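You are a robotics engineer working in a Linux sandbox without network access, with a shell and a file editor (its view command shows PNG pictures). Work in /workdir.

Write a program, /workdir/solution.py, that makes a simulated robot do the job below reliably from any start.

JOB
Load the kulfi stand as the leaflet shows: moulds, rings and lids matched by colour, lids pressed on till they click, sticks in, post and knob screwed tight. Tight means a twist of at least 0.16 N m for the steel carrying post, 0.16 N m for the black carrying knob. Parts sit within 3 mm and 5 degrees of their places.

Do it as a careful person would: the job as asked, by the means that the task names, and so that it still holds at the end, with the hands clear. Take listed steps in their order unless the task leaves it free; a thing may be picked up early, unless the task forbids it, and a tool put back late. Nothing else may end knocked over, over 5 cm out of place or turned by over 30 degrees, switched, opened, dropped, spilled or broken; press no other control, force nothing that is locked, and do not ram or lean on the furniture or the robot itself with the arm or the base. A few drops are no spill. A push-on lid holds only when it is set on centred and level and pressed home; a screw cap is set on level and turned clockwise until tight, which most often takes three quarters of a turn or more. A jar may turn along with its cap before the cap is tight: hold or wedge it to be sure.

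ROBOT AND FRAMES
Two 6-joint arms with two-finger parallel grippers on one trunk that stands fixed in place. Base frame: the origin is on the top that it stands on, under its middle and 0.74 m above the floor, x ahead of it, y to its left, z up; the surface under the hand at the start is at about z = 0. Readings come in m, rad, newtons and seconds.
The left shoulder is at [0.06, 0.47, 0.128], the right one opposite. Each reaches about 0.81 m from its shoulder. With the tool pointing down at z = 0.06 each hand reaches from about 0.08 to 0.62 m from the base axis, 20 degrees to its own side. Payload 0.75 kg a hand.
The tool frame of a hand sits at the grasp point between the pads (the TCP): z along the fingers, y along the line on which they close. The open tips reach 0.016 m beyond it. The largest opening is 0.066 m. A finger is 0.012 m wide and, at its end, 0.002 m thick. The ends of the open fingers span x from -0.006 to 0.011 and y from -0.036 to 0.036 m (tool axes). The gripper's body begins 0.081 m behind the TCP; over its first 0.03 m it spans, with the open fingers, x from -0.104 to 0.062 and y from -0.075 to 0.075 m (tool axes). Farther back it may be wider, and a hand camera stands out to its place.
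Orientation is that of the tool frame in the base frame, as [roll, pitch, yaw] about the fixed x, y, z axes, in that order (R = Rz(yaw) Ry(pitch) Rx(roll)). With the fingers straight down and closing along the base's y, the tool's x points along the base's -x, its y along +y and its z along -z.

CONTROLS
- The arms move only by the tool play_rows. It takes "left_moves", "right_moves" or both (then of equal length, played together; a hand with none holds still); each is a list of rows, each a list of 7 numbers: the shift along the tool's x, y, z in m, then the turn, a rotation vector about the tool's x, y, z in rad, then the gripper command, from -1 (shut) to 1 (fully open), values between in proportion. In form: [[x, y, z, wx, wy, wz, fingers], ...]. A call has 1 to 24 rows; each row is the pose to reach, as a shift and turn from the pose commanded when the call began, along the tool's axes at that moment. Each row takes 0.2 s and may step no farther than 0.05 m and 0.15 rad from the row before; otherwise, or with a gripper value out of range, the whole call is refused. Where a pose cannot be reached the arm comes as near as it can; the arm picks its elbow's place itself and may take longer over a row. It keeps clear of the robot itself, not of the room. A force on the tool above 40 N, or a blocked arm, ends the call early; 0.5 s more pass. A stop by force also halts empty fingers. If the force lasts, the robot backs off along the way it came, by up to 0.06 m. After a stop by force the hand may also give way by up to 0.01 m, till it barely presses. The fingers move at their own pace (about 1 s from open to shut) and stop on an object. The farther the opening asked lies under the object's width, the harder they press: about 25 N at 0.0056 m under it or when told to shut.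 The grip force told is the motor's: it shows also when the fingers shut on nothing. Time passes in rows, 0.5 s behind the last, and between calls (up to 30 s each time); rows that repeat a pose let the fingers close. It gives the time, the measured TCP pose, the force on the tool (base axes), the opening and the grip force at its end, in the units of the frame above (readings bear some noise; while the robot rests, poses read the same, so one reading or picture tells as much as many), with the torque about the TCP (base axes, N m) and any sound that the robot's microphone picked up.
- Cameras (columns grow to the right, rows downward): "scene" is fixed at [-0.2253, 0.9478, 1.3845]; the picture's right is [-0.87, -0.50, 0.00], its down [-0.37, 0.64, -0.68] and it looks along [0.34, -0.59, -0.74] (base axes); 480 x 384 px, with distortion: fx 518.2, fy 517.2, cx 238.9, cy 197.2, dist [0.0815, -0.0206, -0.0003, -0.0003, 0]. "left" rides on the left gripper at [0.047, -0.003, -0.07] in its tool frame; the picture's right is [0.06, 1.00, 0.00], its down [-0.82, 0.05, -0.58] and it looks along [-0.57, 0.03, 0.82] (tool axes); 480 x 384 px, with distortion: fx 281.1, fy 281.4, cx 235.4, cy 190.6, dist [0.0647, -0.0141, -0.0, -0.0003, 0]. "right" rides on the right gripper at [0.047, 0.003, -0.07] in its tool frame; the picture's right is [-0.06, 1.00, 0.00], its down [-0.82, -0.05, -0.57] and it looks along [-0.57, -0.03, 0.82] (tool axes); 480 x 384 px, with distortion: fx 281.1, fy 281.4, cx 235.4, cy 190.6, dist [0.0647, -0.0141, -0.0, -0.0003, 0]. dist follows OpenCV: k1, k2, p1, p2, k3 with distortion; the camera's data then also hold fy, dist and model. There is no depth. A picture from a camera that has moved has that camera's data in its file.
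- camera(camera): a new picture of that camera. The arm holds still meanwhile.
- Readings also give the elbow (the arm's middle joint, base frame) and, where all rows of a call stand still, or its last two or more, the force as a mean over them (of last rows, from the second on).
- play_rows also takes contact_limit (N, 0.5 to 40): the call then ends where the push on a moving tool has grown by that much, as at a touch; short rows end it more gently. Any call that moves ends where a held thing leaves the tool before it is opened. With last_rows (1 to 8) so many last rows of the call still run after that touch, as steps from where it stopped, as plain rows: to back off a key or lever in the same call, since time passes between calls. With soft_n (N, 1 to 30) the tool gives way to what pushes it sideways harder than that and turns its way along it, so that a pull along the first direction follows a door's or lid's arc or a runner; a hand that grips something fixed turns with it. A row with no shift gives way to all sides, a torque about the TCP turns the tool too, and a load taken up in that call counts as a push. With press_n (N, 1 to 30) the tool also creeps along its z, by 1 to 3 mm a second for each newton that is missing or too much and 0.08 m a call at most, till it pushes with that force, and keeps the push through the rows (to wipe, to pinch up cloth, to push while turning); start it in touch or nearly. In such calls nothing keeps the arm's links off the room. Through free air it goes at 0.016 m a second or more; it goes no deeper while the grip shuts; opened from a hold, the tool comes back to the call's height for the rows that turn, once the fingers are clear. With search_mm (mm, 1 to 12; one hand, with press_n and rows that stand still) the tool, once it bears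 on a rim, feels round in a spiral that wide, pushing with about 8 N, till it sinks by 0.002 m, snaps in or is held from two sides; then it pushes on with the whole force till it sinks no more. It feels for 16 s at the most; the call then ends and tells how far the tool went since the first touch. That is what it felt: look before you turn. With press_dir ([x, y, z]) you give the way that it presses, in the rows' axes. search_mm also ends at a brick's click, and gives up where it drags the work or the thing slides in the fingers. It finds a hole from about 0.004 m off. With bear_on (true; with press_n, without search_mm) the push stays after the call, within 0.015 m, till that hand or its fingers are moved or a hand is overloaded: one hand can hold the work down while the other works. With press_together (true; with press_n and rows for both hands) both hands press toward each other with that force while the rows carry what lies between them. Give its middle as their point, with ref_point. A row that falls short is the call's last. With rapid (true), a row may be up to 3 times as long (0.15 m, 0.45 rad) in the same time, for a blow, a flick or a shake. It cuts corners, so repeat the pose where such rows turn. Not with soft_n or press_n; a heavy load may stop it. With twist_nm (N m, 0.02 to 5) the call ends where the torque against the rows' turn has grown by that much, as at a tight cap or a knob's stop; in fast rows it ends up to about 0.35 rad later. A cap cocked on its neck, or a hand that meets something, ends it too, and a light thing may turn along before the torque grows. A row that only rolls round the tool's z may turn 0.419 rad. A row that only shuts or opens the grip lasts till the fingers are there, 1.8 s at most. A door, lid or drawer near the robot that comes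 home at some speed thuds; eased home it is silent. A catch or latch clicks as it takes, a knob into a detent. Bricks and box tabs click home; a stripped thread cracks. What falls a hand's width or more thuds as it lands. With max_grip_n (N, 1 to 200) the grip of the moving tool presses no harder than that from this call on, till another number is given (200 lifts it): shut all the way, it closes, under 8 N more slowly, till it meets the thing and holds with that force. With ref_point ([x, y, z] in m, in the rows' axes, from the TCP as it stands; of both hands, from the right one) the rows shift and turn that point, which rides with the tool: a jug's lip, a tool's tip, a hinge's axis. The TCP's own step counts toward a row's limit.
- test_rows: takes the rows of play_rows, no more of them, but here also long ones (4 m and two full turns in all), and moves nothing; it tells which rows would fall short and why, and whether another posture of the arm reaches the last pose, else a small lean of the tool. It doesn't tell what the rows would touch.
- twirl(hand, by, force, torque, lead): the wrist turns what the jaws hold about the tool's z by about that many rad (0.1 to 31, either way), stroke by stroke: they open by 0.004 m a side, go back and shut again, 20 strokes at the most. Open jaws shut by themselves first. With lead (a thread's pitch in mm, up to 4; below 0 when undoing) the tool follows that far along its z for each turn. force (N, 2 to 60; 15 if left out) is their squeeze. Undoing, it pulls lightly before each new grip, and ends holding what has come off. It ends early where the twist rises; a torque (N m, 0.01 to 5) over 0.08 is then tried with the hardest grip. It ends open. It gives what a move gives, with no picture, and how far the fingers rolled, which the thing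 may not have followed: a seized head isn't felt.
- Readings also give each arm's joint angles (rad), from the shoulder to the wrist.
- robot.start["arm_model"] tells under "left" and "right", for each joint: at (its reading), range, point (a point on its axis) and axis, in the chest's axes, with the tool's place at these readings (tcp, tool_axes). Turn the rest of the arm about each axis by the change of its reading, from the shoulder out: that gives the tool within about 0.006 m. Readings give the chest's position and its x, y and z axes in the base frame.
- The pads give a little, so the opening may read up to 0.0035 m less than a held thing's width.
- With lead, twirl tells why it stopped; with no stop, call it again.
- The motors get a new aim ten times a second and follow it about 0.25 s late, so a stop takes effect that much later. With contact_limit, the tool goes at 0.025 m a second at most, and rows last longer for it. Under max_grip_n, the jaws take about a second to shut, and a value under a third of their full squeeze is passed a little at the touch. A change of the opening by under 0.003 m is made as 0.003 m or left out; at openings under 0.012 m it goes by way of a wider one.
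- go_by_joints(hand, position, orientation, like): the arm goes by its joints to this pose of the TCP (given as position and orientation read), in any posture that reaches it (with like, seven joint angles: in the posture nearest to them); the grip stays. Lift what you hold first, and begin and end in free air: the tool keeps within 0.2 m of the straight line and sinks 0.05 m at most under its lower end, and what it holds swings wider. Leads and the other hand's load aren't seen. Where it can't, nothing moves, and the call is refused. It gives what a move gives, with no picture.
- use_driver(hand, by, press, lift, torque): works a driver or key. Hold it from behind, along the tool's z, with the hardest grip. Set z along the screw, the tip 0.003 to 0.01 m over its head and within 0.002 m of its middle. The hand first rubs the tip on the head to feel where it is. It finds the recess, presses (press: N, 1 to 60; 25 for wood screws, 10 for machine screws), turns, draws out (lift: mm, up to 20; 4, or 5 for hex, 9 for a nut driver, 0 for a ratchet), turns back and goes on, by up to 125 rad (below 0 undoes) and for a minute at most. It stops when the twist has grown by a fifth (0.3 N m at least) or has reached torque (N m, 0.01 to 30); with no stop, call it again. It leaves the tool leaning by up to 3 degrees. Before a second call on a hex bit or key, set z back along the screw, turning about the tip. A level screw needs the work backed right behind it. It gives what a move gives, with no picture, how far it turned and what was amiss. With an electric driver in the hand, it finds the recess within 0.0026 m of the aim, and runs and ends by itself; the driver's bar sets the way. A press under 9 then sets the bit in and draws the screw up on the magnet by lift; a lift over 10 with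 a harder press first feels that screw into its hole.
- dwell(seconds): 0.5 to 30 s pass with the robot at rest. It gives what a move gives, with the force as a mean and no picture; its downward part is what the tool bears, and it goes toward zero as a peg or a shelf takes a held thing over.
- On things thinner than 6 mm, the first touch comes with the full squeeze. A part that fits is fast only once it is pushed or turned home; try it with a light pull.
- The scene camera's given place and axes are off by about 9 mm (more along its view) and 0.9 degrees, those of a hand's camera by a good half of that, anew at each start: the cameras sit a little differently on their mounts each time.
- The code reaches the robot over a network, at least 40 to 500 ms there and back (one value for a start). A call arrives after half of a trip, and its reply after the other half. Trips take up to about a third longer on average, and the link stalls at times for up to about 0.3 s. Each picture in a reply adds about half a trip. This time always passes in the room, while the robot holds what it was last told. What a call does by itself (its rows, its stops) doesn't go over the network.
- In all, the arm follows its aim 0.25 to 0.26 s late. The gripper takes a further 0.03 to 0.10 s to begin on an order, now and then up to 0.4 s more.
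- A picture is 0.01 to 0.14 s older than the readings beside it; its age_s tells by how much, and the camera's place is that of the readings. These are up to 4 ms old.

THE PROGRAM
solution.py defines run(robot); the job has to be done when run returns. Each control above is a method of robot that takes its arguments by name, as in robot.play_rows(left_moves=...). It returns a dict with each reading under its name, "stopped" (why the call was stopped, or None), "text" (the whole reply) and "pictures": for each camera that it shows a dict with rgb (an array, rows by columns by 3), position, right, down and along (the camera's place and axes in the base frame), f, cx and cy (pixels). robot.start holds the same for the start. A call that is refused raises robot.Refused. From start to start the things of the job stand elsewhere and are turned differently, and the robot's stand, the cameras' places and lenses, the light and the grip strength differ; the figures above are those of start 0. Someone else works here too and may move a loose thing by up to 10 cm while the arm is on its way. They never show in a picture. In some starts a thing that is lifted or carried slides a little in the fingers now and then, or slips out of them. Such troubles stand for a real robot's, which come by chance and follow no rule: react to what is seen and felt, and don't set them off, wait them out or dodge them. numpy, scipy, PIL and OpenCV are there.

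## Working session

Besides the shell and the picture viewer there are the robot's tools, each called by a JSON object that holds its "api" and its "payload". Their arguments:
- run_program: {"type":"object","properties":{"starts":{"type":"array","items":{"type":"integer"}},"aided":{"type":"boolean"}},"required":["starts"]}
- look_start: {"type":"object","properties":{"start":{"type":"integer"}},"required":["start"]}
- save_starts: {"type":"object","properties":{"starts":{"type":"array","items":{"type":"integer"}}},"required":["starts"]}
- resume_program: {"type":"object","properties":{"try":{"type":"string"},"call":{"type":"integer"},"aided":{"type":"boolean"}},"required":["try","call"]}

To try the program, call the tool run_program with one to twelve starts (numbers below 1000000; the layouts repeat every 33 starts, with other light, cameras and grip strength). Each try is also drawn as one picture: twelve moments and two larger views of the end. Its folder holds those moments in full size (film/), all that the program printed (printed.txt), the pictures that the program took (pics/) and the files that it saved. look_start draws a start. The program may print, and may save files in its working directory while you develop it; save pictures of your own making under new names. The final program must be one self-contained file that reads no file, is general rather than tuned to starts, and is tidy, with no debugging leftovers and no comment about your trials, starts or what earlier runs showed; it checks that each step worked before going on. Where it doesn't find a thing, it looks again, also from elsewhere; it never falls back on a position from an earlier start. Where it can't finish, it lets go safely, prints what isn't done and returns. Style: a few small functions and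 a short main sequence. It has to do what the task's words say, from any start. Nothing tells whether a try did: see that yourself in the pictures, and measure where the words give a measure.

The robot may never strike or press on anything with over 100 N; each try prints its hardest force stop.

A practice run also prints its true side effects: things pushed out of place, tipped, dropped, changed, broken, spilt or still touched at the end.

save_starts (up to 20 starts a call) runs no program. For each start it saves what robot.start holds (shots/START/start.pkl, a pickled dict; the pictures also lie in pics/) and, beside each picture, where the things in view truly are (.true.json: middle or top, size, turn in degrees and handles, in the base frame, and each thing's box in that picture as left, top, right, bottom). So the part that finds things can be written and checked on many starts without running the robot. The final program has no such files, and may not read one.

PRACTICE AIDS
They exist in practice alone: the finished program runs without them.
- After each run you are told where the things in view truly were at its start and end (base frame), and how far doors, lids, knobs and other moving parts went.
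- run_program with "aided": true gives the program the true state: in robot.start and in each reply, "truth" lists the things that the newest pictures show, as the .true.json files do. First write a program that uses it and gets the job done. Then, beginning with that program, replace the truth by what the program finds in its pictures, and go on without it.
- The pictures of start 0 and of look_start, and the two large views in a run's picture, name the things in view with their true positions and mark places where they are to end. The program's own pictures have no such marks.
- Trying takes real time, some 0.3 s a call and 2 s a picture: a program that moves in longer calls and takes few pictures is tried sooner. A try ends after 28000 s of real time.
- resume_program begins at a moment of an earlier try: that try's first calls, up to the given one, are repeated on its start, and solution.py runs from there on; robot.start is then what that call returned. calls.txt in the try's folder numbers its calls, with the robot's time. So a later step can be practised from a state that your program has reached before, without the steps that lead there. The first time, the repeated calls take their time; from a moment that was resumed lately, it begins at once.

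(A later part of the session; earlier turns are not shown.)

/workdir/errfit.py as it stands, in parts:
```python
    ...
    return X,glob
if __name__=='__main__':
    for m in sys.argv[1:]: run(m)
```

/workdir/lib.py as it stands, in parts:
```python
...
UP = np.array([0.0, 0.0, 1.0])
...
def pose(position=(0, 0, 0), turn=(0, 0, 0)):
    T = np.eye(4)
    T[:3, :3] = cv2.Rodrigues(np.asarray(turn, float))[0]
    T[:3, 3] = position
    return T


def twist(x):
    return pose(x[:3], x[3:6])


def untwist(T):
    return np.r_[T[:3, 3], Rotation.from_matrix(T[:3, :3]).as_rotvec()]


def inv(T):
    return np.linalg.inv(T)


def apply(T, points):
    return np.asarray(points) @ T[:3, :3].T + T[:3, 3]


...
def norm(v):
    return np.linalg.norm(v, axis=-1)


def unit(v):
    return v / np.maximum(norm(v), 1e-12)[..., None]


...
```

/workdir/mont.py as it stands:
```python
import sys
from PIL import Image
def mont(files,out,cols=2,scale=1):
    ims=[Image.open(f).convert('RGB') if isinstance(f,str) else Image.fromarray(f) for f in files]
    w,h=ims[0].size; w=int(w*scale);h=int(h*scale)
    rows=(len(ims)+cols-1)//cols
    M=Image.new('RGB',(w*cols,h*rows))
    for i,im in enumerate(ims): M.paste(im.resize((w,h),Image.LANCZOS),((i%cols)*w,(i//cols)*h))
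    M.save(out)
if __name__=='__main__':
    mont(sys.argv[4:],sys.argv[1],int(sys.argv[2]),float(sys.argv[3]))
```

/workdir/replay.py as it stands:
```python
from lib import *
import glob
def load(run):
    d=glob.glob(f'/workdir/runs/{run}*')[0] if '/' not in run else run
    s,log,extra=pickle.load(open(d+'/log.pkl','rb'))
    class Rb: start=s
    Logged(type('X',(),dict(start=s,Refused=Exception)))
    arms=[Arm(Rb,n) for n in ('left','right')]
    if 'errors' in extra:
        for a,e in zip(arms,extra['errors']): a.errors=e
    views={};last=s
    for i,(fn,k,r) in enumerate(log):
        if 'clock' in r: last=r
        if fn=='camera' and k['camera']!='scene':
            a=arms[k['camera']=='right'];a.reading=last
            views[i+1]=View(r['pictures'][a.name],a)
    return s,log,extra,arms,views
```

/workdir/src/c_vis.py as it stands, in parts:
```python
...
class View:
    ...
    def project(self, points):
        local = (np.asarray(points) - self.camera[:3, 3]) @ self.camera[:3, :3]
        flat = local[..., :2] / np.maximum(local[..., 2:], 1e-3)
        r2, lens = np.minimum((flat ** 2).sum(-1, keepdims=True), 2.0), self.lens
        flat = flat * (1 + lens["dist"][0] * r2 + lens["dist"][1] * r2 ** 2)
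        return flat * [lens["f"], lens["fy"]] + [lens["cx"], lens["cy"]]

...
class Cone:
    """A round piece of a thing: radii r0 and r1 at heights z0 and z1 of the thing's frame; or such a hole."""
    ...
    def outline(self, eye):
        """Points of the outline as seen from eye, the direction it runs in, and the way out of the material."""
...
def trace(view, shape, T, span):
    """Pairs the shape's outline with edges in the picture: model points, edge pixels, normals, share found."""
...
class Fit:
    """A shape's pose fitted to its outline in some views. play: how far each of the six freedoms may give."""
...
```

View /workdir/v/a.png

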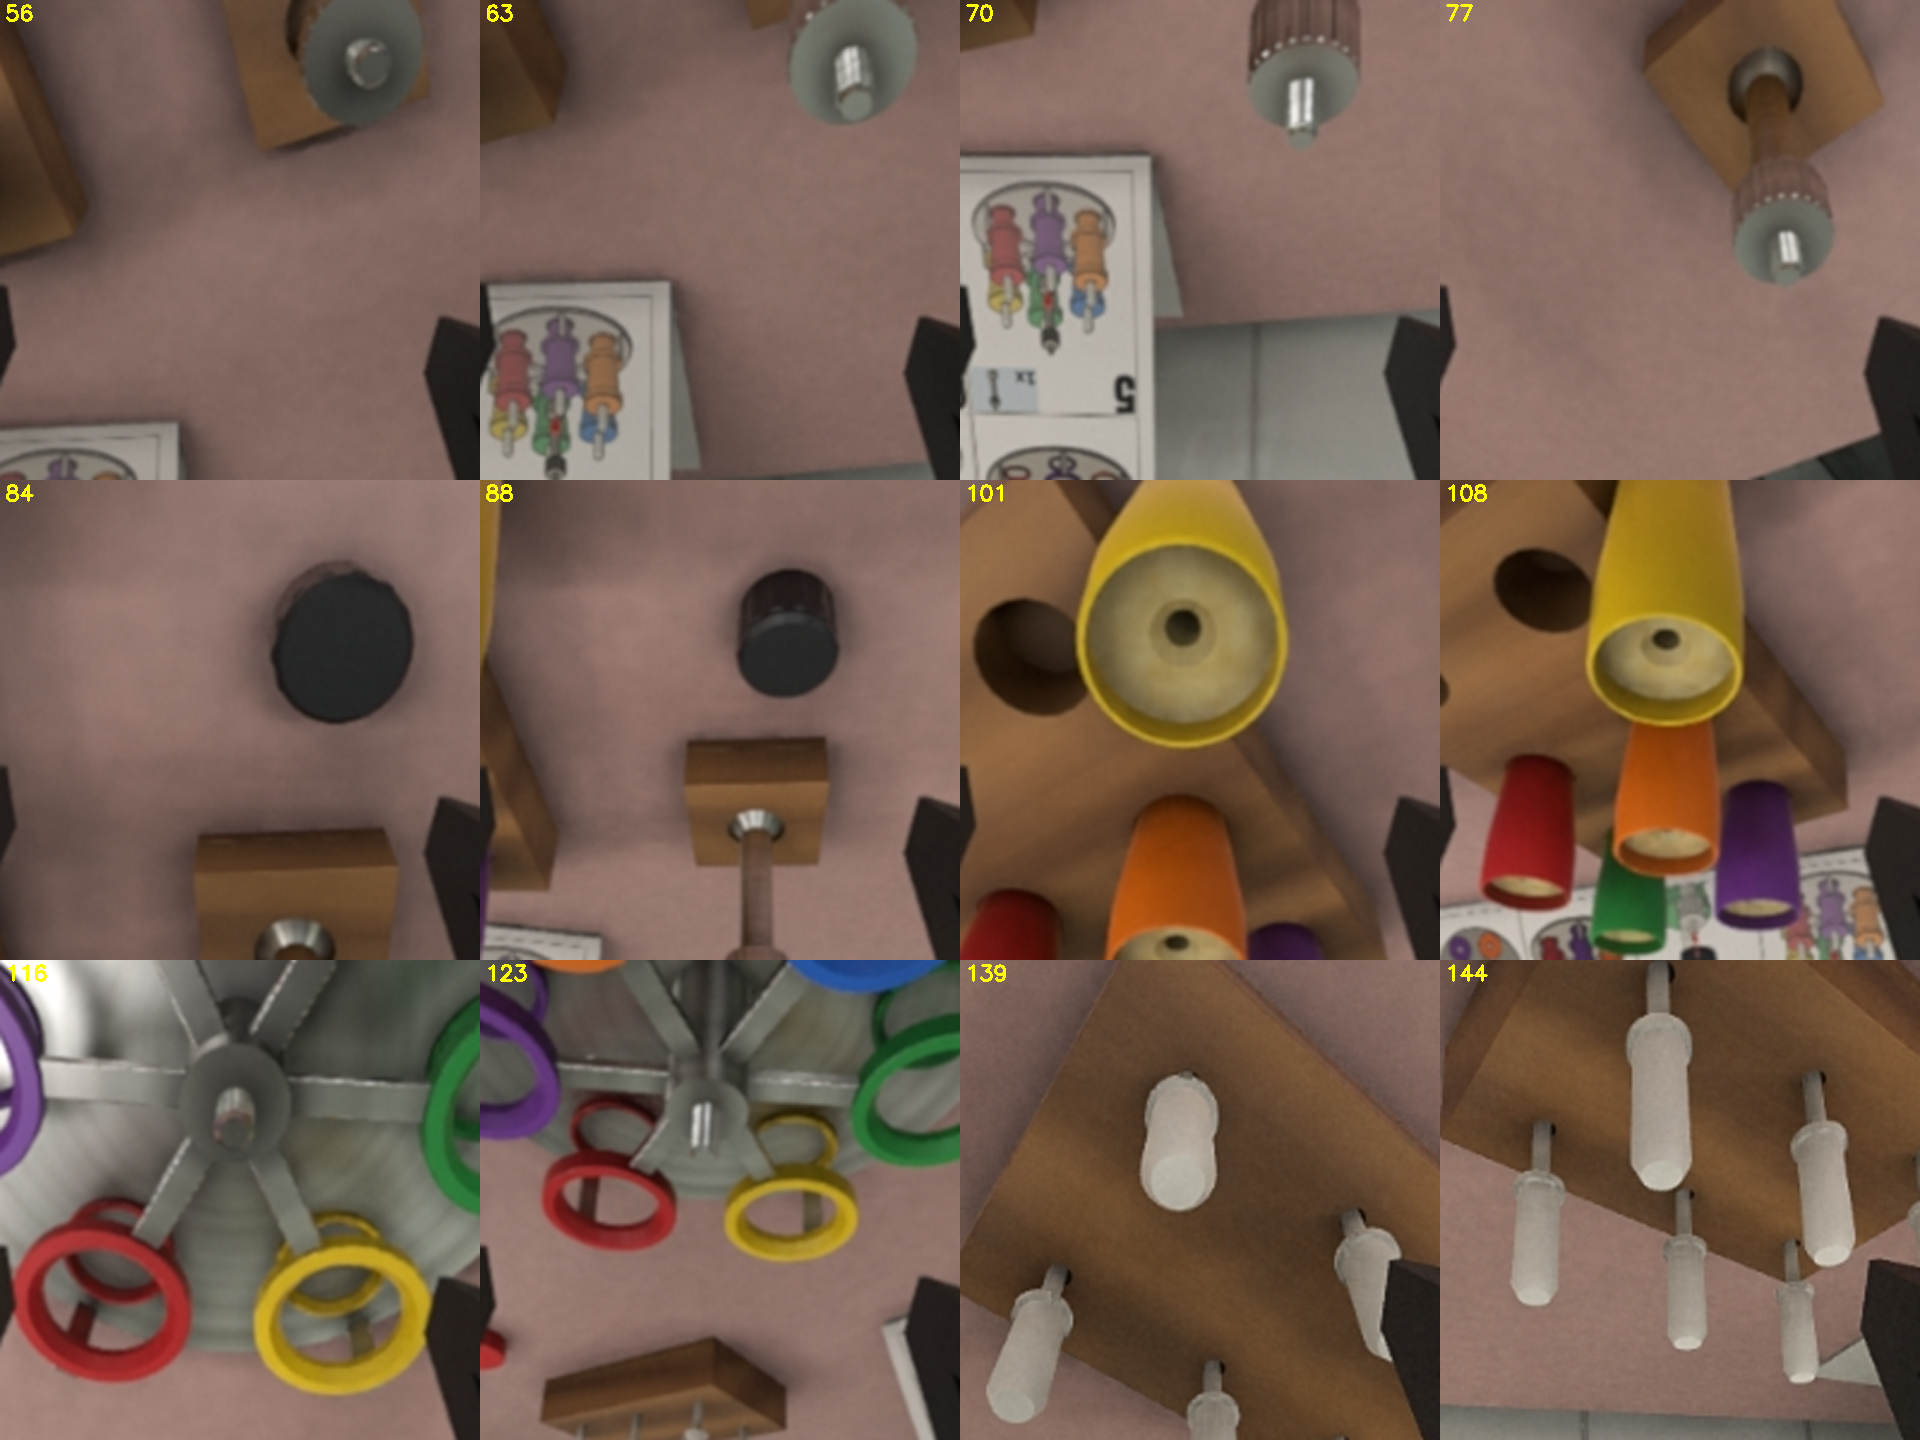

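```bash
cd /workdir && cat > geo.py <<'E'
from replay import *
def tri(V,obs):
    return least_squares(lambda p:np.concatenate([V[i].project(p)-np.array(u) for i,u in obs]),[0.4,0.1,0.05])
def side(v,p,z0,z1,half=0.035,k=5000,label=''):
    d=unit((p-v.camera[:3,3])*[1,1,0]);t=np.cross(d,UP)
    zs=np.arange(z1,z0,-1/k);xs=np.arange(-half,half,1/k)
    P=p*[1,1,0]+xs[None,:,None]*t+zs[:,None,None]*UP
    im=cv2.remap(v.lens['rgb'],*v.project(P).astype(np.float32).transpose(2,0,1),cv2.INTER_CUBIC)
    im=np.ascontiguousarray((255*(im/255.)**0.8).astype(np.uint8))
    for z in np.arange(0,z1,0.01):
        y=int((z1-z)*k);cv2.line(im,(0,y),(25,y),(255,255,0));cv2.line(im,(im.shape[1]//2-4,y),(im.shape[1]//2+4,y),(0,0,255));cv2.putText(im,'%d'%round(z*1e3),(26,y+4),0,.45,(255,255,0))
    cv2.putText(im,label,(im.shape[1]-70,15),0,.5,(255,255,0))
    return im
if __name__=='__main__':
    s,log,extra,arms,V=load('006')
    c=lambda x,y:((x%480+.5)/2.4-.5+140,(y%480+.5)/2.4-.5)
    P={}
    for n,obs in dict(poststud=[(56,c(371,66)),(63,c(855,104)),(70,c(1301,138)),(77,c(1787,272))],posthead=[(56,c(362,54)),(63,c(853,60)),(70,c(1304,88)),(77,c(1783,238))],
        knob=[(84,c(343,647)),(88,c(788,658))],mould=[(101,c(1183,640)),(108,c(1665,667))],kulfi=[(101,c(1184,628)),(108,c(1666,639))],hub=[(116,c(236,1102)),(123,c(707,1110))],stud=[(116,c(234,1128)),(123,c(705,1156))],
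        stick=[(139,c(1178,1182)),(144,c(1661,1176))]).items():
        r=tri(V,obs);P[n]=r.x;print(n,r.x,np.abs(r.fun).max())
    ims=[side(V[88],P['posthead'],-.01,.17,label='88'),side(V[77],P['posthead'],-.01,.17,label='77'),side(V[88],P['knob'],-.01,.17),side(V[108],P['mould'],-.01,.17),side(V[144],P['stick'],-.01,.17,half=.02)]
    cv2.imwrite('v/a.png',np.hstack(ims)[...,::-1])
E
python3 geo.py
```

```text
poststud [0.4758 0.3754 0.1249] 1.0182282896834067
posthead [0.4753 0.3758 0.111 ] 0.8338036732585152
knob [0.3858 0.3806 0.024 ] 0.1262765718925607
mould [0.3303 0.2848 0.0935] 0.03884057640138394
kulfi [0.3326 0.2833 0.0814] 0.28085258816278724
hub [ 0.3452 -0.0075  0.0524] 0.3079752143453902
stud [ 0.3451 -0.0076  0.0684] 0.08755286945068974
stick [ 0.4488 -0.3498  0.0973] 0.2282469403827463
```

View /workdir/v/a.png

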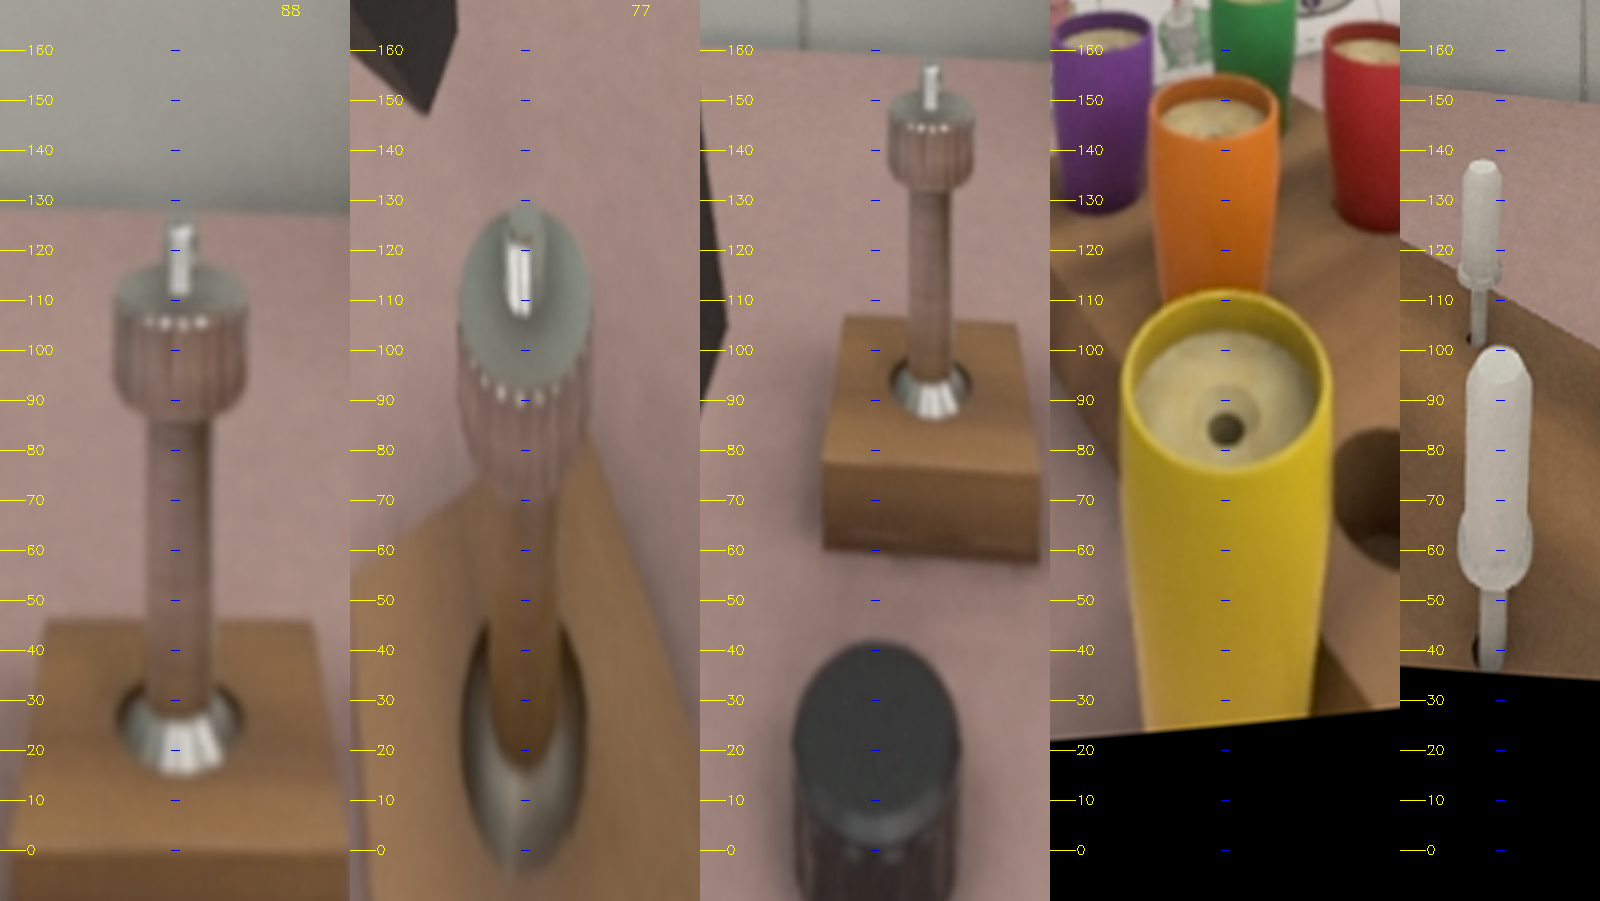

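```bash
cd /workdir && cat > shp.py <<'E'
from replay import *
from mont import mont
def shapefit(views,fn,par,T,free=(1,1,1,0,0,0),sig=0.002):
    par=np.array(par,float);p0=par.copy();play=np.array([.01,.01,.01,.05,.05,.05])*free+1e-7
    for span in (6,4,3,2,2):
        Ts=[Fit([v],fn(*par),T,np.array([.003,.003,.001,1e-7,1e-7,1e-7]),spans=(span,)).pose for v in views]
        H=np.zeros((len(par)+6,)*2);g=np.zeros(len(par)+6)
        obs=[trace(v,fn(*par),Tv,span) for v,Tv in zip(views,Ts)]
        def f(x):
            S=T@twist(x[:6]);out=[]
            for k,(v,o) in enumerate(zip(views,obs)):
                eye=apply(inv(S),v.camera[:3,3]);e0=apply(inv(Ts[k]),v.camera[:3,3])
                P0=np.vstack([c.outline(e0)[0] for c in fn(*par)]);P1=[]
                for c0,c1 in zip(fn(*par),fn(*(par+x[6:6+len(par)]))):
                    p=c0.outline(e0)[0];sh=(p[:,2]-c0.z0)/(c0.z1-c0.z0)
                    P1.append(unit(p*[1,1,0])*(c1.r0+sh*(c1.r1-c1.r0))[:,None]+np.outer(c1.z0+sh*(c1.z1-c1.z0),UP))
                P1=np.vstack(P1);idx=norm(o[0][:,None]-P0[None]).argmin(1)
                d=x[6+len(par)+3*k:][:3]
                out.append(((v.project(apply(S,P1[idx])+d)-o[1])*o[2]).sum(1));out.append(d/0.0004*3)
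            return np.concatenate(out+[x[:6]/play,(par+x[6:6+len(par)]-p0)/sig])
        r=least_squares(f,np.zeros(6+len(par)+3*len(views)),loss='soft_l1',f_scale=.4,x_scale=1e-3)
        T=T@twist(r.x[:6]);par=par+r.x[6:6+len(par)]
    print('par',(par*1e3).round(2),'pose',untwist(T),'med',np.median(np.abs(r.fun)).round(2),len(r.fun))
    return par,T
def overlay(v,shape,T,box=None,k=3):
    im=cv2.resize(v.lens['rgb'],None,fx=k,fy=k,interpolation=cv2.INTER_CUBIC);eye=apply(inv(T),v.camera[:3,3])
    P=np.vstack([v.project(apply(T,c.outline(eye)[0])) for c in shape])
    for p in P: cv2.circle(im,tuple(((p+.5)*k).astype(int).tolist()),1,(0,255,255),-1)
    for p in trace(v,shape,T,2)[1]: cv2.circle(im,tuple(((p+.5)*k).astype(int).tolist()),1,(255,0,255),-1)
    h=box or 80;c=np.clip(P.mean(0).astype(int),h,[480-h,384-h])
    return im[(c[1]-h)*k:(c[1]+h)*k,(c[0]-h)*k:(c[0]+h)*k]
if __name__=='__main__':
    s,log,extra,arms,V=load('006');ims=[]
    f=lambda r,r0:[Cone(('red',),0,r0,.014,r)]
    p,T=shapefit([V[i] for i in (152,155,162)],f,[.0245,.0245],pose((.351,-.321,0)));ims+=[overlay(V[i],f(*p),T) for i in (155,162)]
    f=lambda r,r1,r2,r0,ri,d:[Cone(('yellow',),.07,r1,.095,r),Cone(('yellow',),.035,r2,.07,r1),Cone(('yellow',),.0,r0,.035,r2),Cone(('yellow',),.095-d,ri,.095,ri,True)]
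    p,T=shapefit([V[i] for i in (96,101,108)],f,[.0205,.0195,.017,.013,.019,.008],pose((.3303,.2848,0)));ims+=[overlay(V[i],f(*p),T) for i in (96,108)]
    f=lambda r,rt,zt,rc,zc,rs:[Cone(('white',),zc+.002,r,zt,r),Cone(('white',),zt,r,.089,rt),Cone(('white',),zc,rc,zc+.003,rc),Cone(('white',),.03,rs,zc,rs)]
    p,T=shapefit([V[i] for i in (132,139,144)],f,[.0062,.004,.086,.0075,.053,.0025],pose((.447,-.351,.007)),(1,1,1,1,1,0));ims+=[overlay(V[i],f(*p),T) for i in (139,144)]
    f=lambda r,r0:[Cone(('black',),0,r0,.024,r)]
    p,T=shapefit([V[i] for i in (81,84,88)],f,[.0165,.0165],pose((.3858,.3806,0)));ims+=[overlay(V[i],f(*p),T) for i in (84,88)]
    mont(ims,'v/a.png',4)
    for i,px in ((56,(295,35)),(63,(280,25)),(70,(275,37)),(77,(275,100)),(116,(230,55)),(139,(231,85)),(144,(232,60)),(144,(232,12)),(101,(215,70))): print(i,V[i].hsv[px[1],px[0]])
E
python3 shp.py
```

```text
par [24.49 23.89] pose [ 0.3521 -0.3202  0.0016 -0.     -0.     -0.    ] med 0.1 162
par [21.18 21.33 17.4  13.09 19.6   8.5 ] pose [ 0.3325  0.2832 -0.0012  0.     -0.     -0.    ] med 0.13 341
par [ 6.65 -3.68 69.92  7.54 36.21  6.91] pose [ 0.4508 -0.3473  0.0234  0.0334 -0.0323  0.0003] med 0.24 374
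par [17.07 15.33] pose [ 0.3878  0.3807 -0.0028  0.     -0.     -0.    ] med 0.16 154
56 [ 36.1574   0.1708 101.1689]
63 [ 64.7188   0.1213 123.8892]
70 [ 44.8144   0.1378 106.6661]
77 [60.0522  0.126  92.0368]
116 [40.3496  0.1467 68.4771]
139 [ 43.874    0.1009 207.2946]
144 [ 29.5459   0.1516 180.3799]
144 [ 30.2922   0.1991 131.6411]
101 [ 43.6291   0.4377 181.9473]
```

View /workdir/v/a.png

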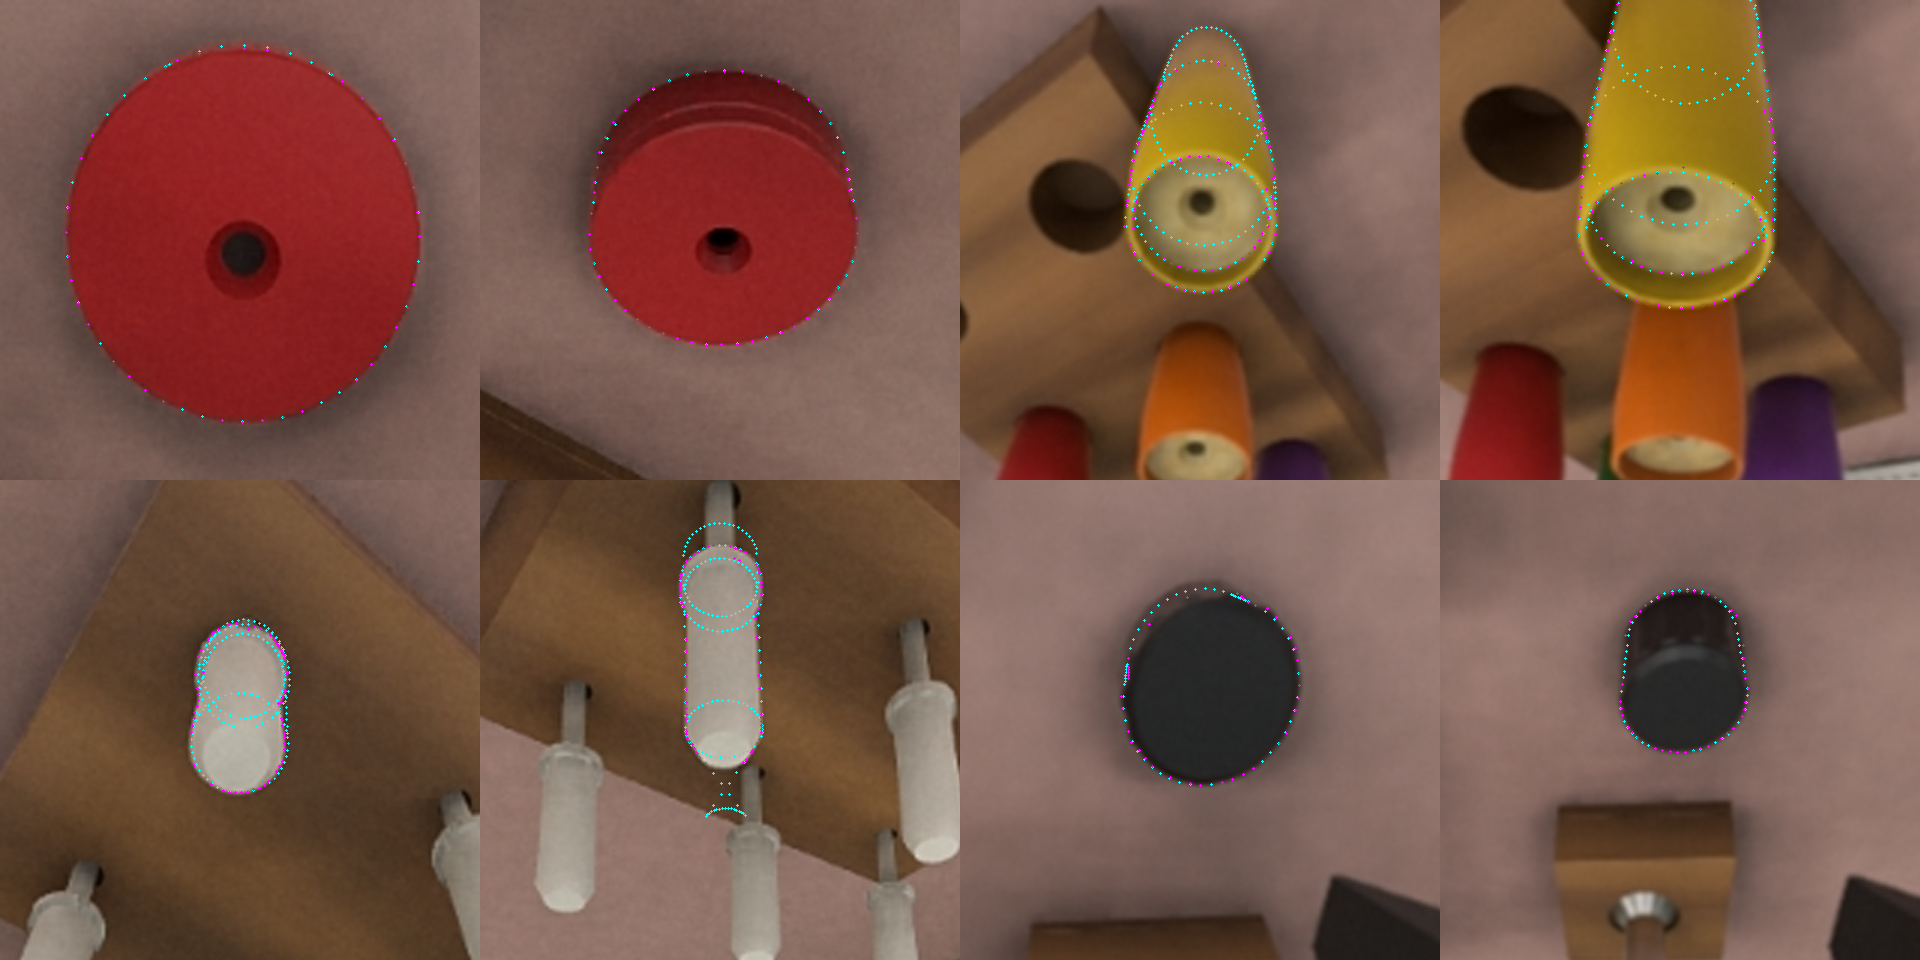

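```bash
cd /workdir && python3 - <<'E'
from replay import *
from mont import mont
s,log,extra,arms,V=load('006')
ims=[]
for i in (181,183,185,187,189,191):
    im=(255*(V[i].lens['rgb']/255.)**0.55).astype(np.uint8)
    im=cv2.resize(im,None,fx=4/3,fy=4/3,interpolation=cv2.INTER_CUBIC);cv2.putText(im,str(V[i].width),(5,20),0,.7,(255,255,0),2);ims.append(im)
mont(ims,'v/a.png',3)
E
```

```text
(no output)
```

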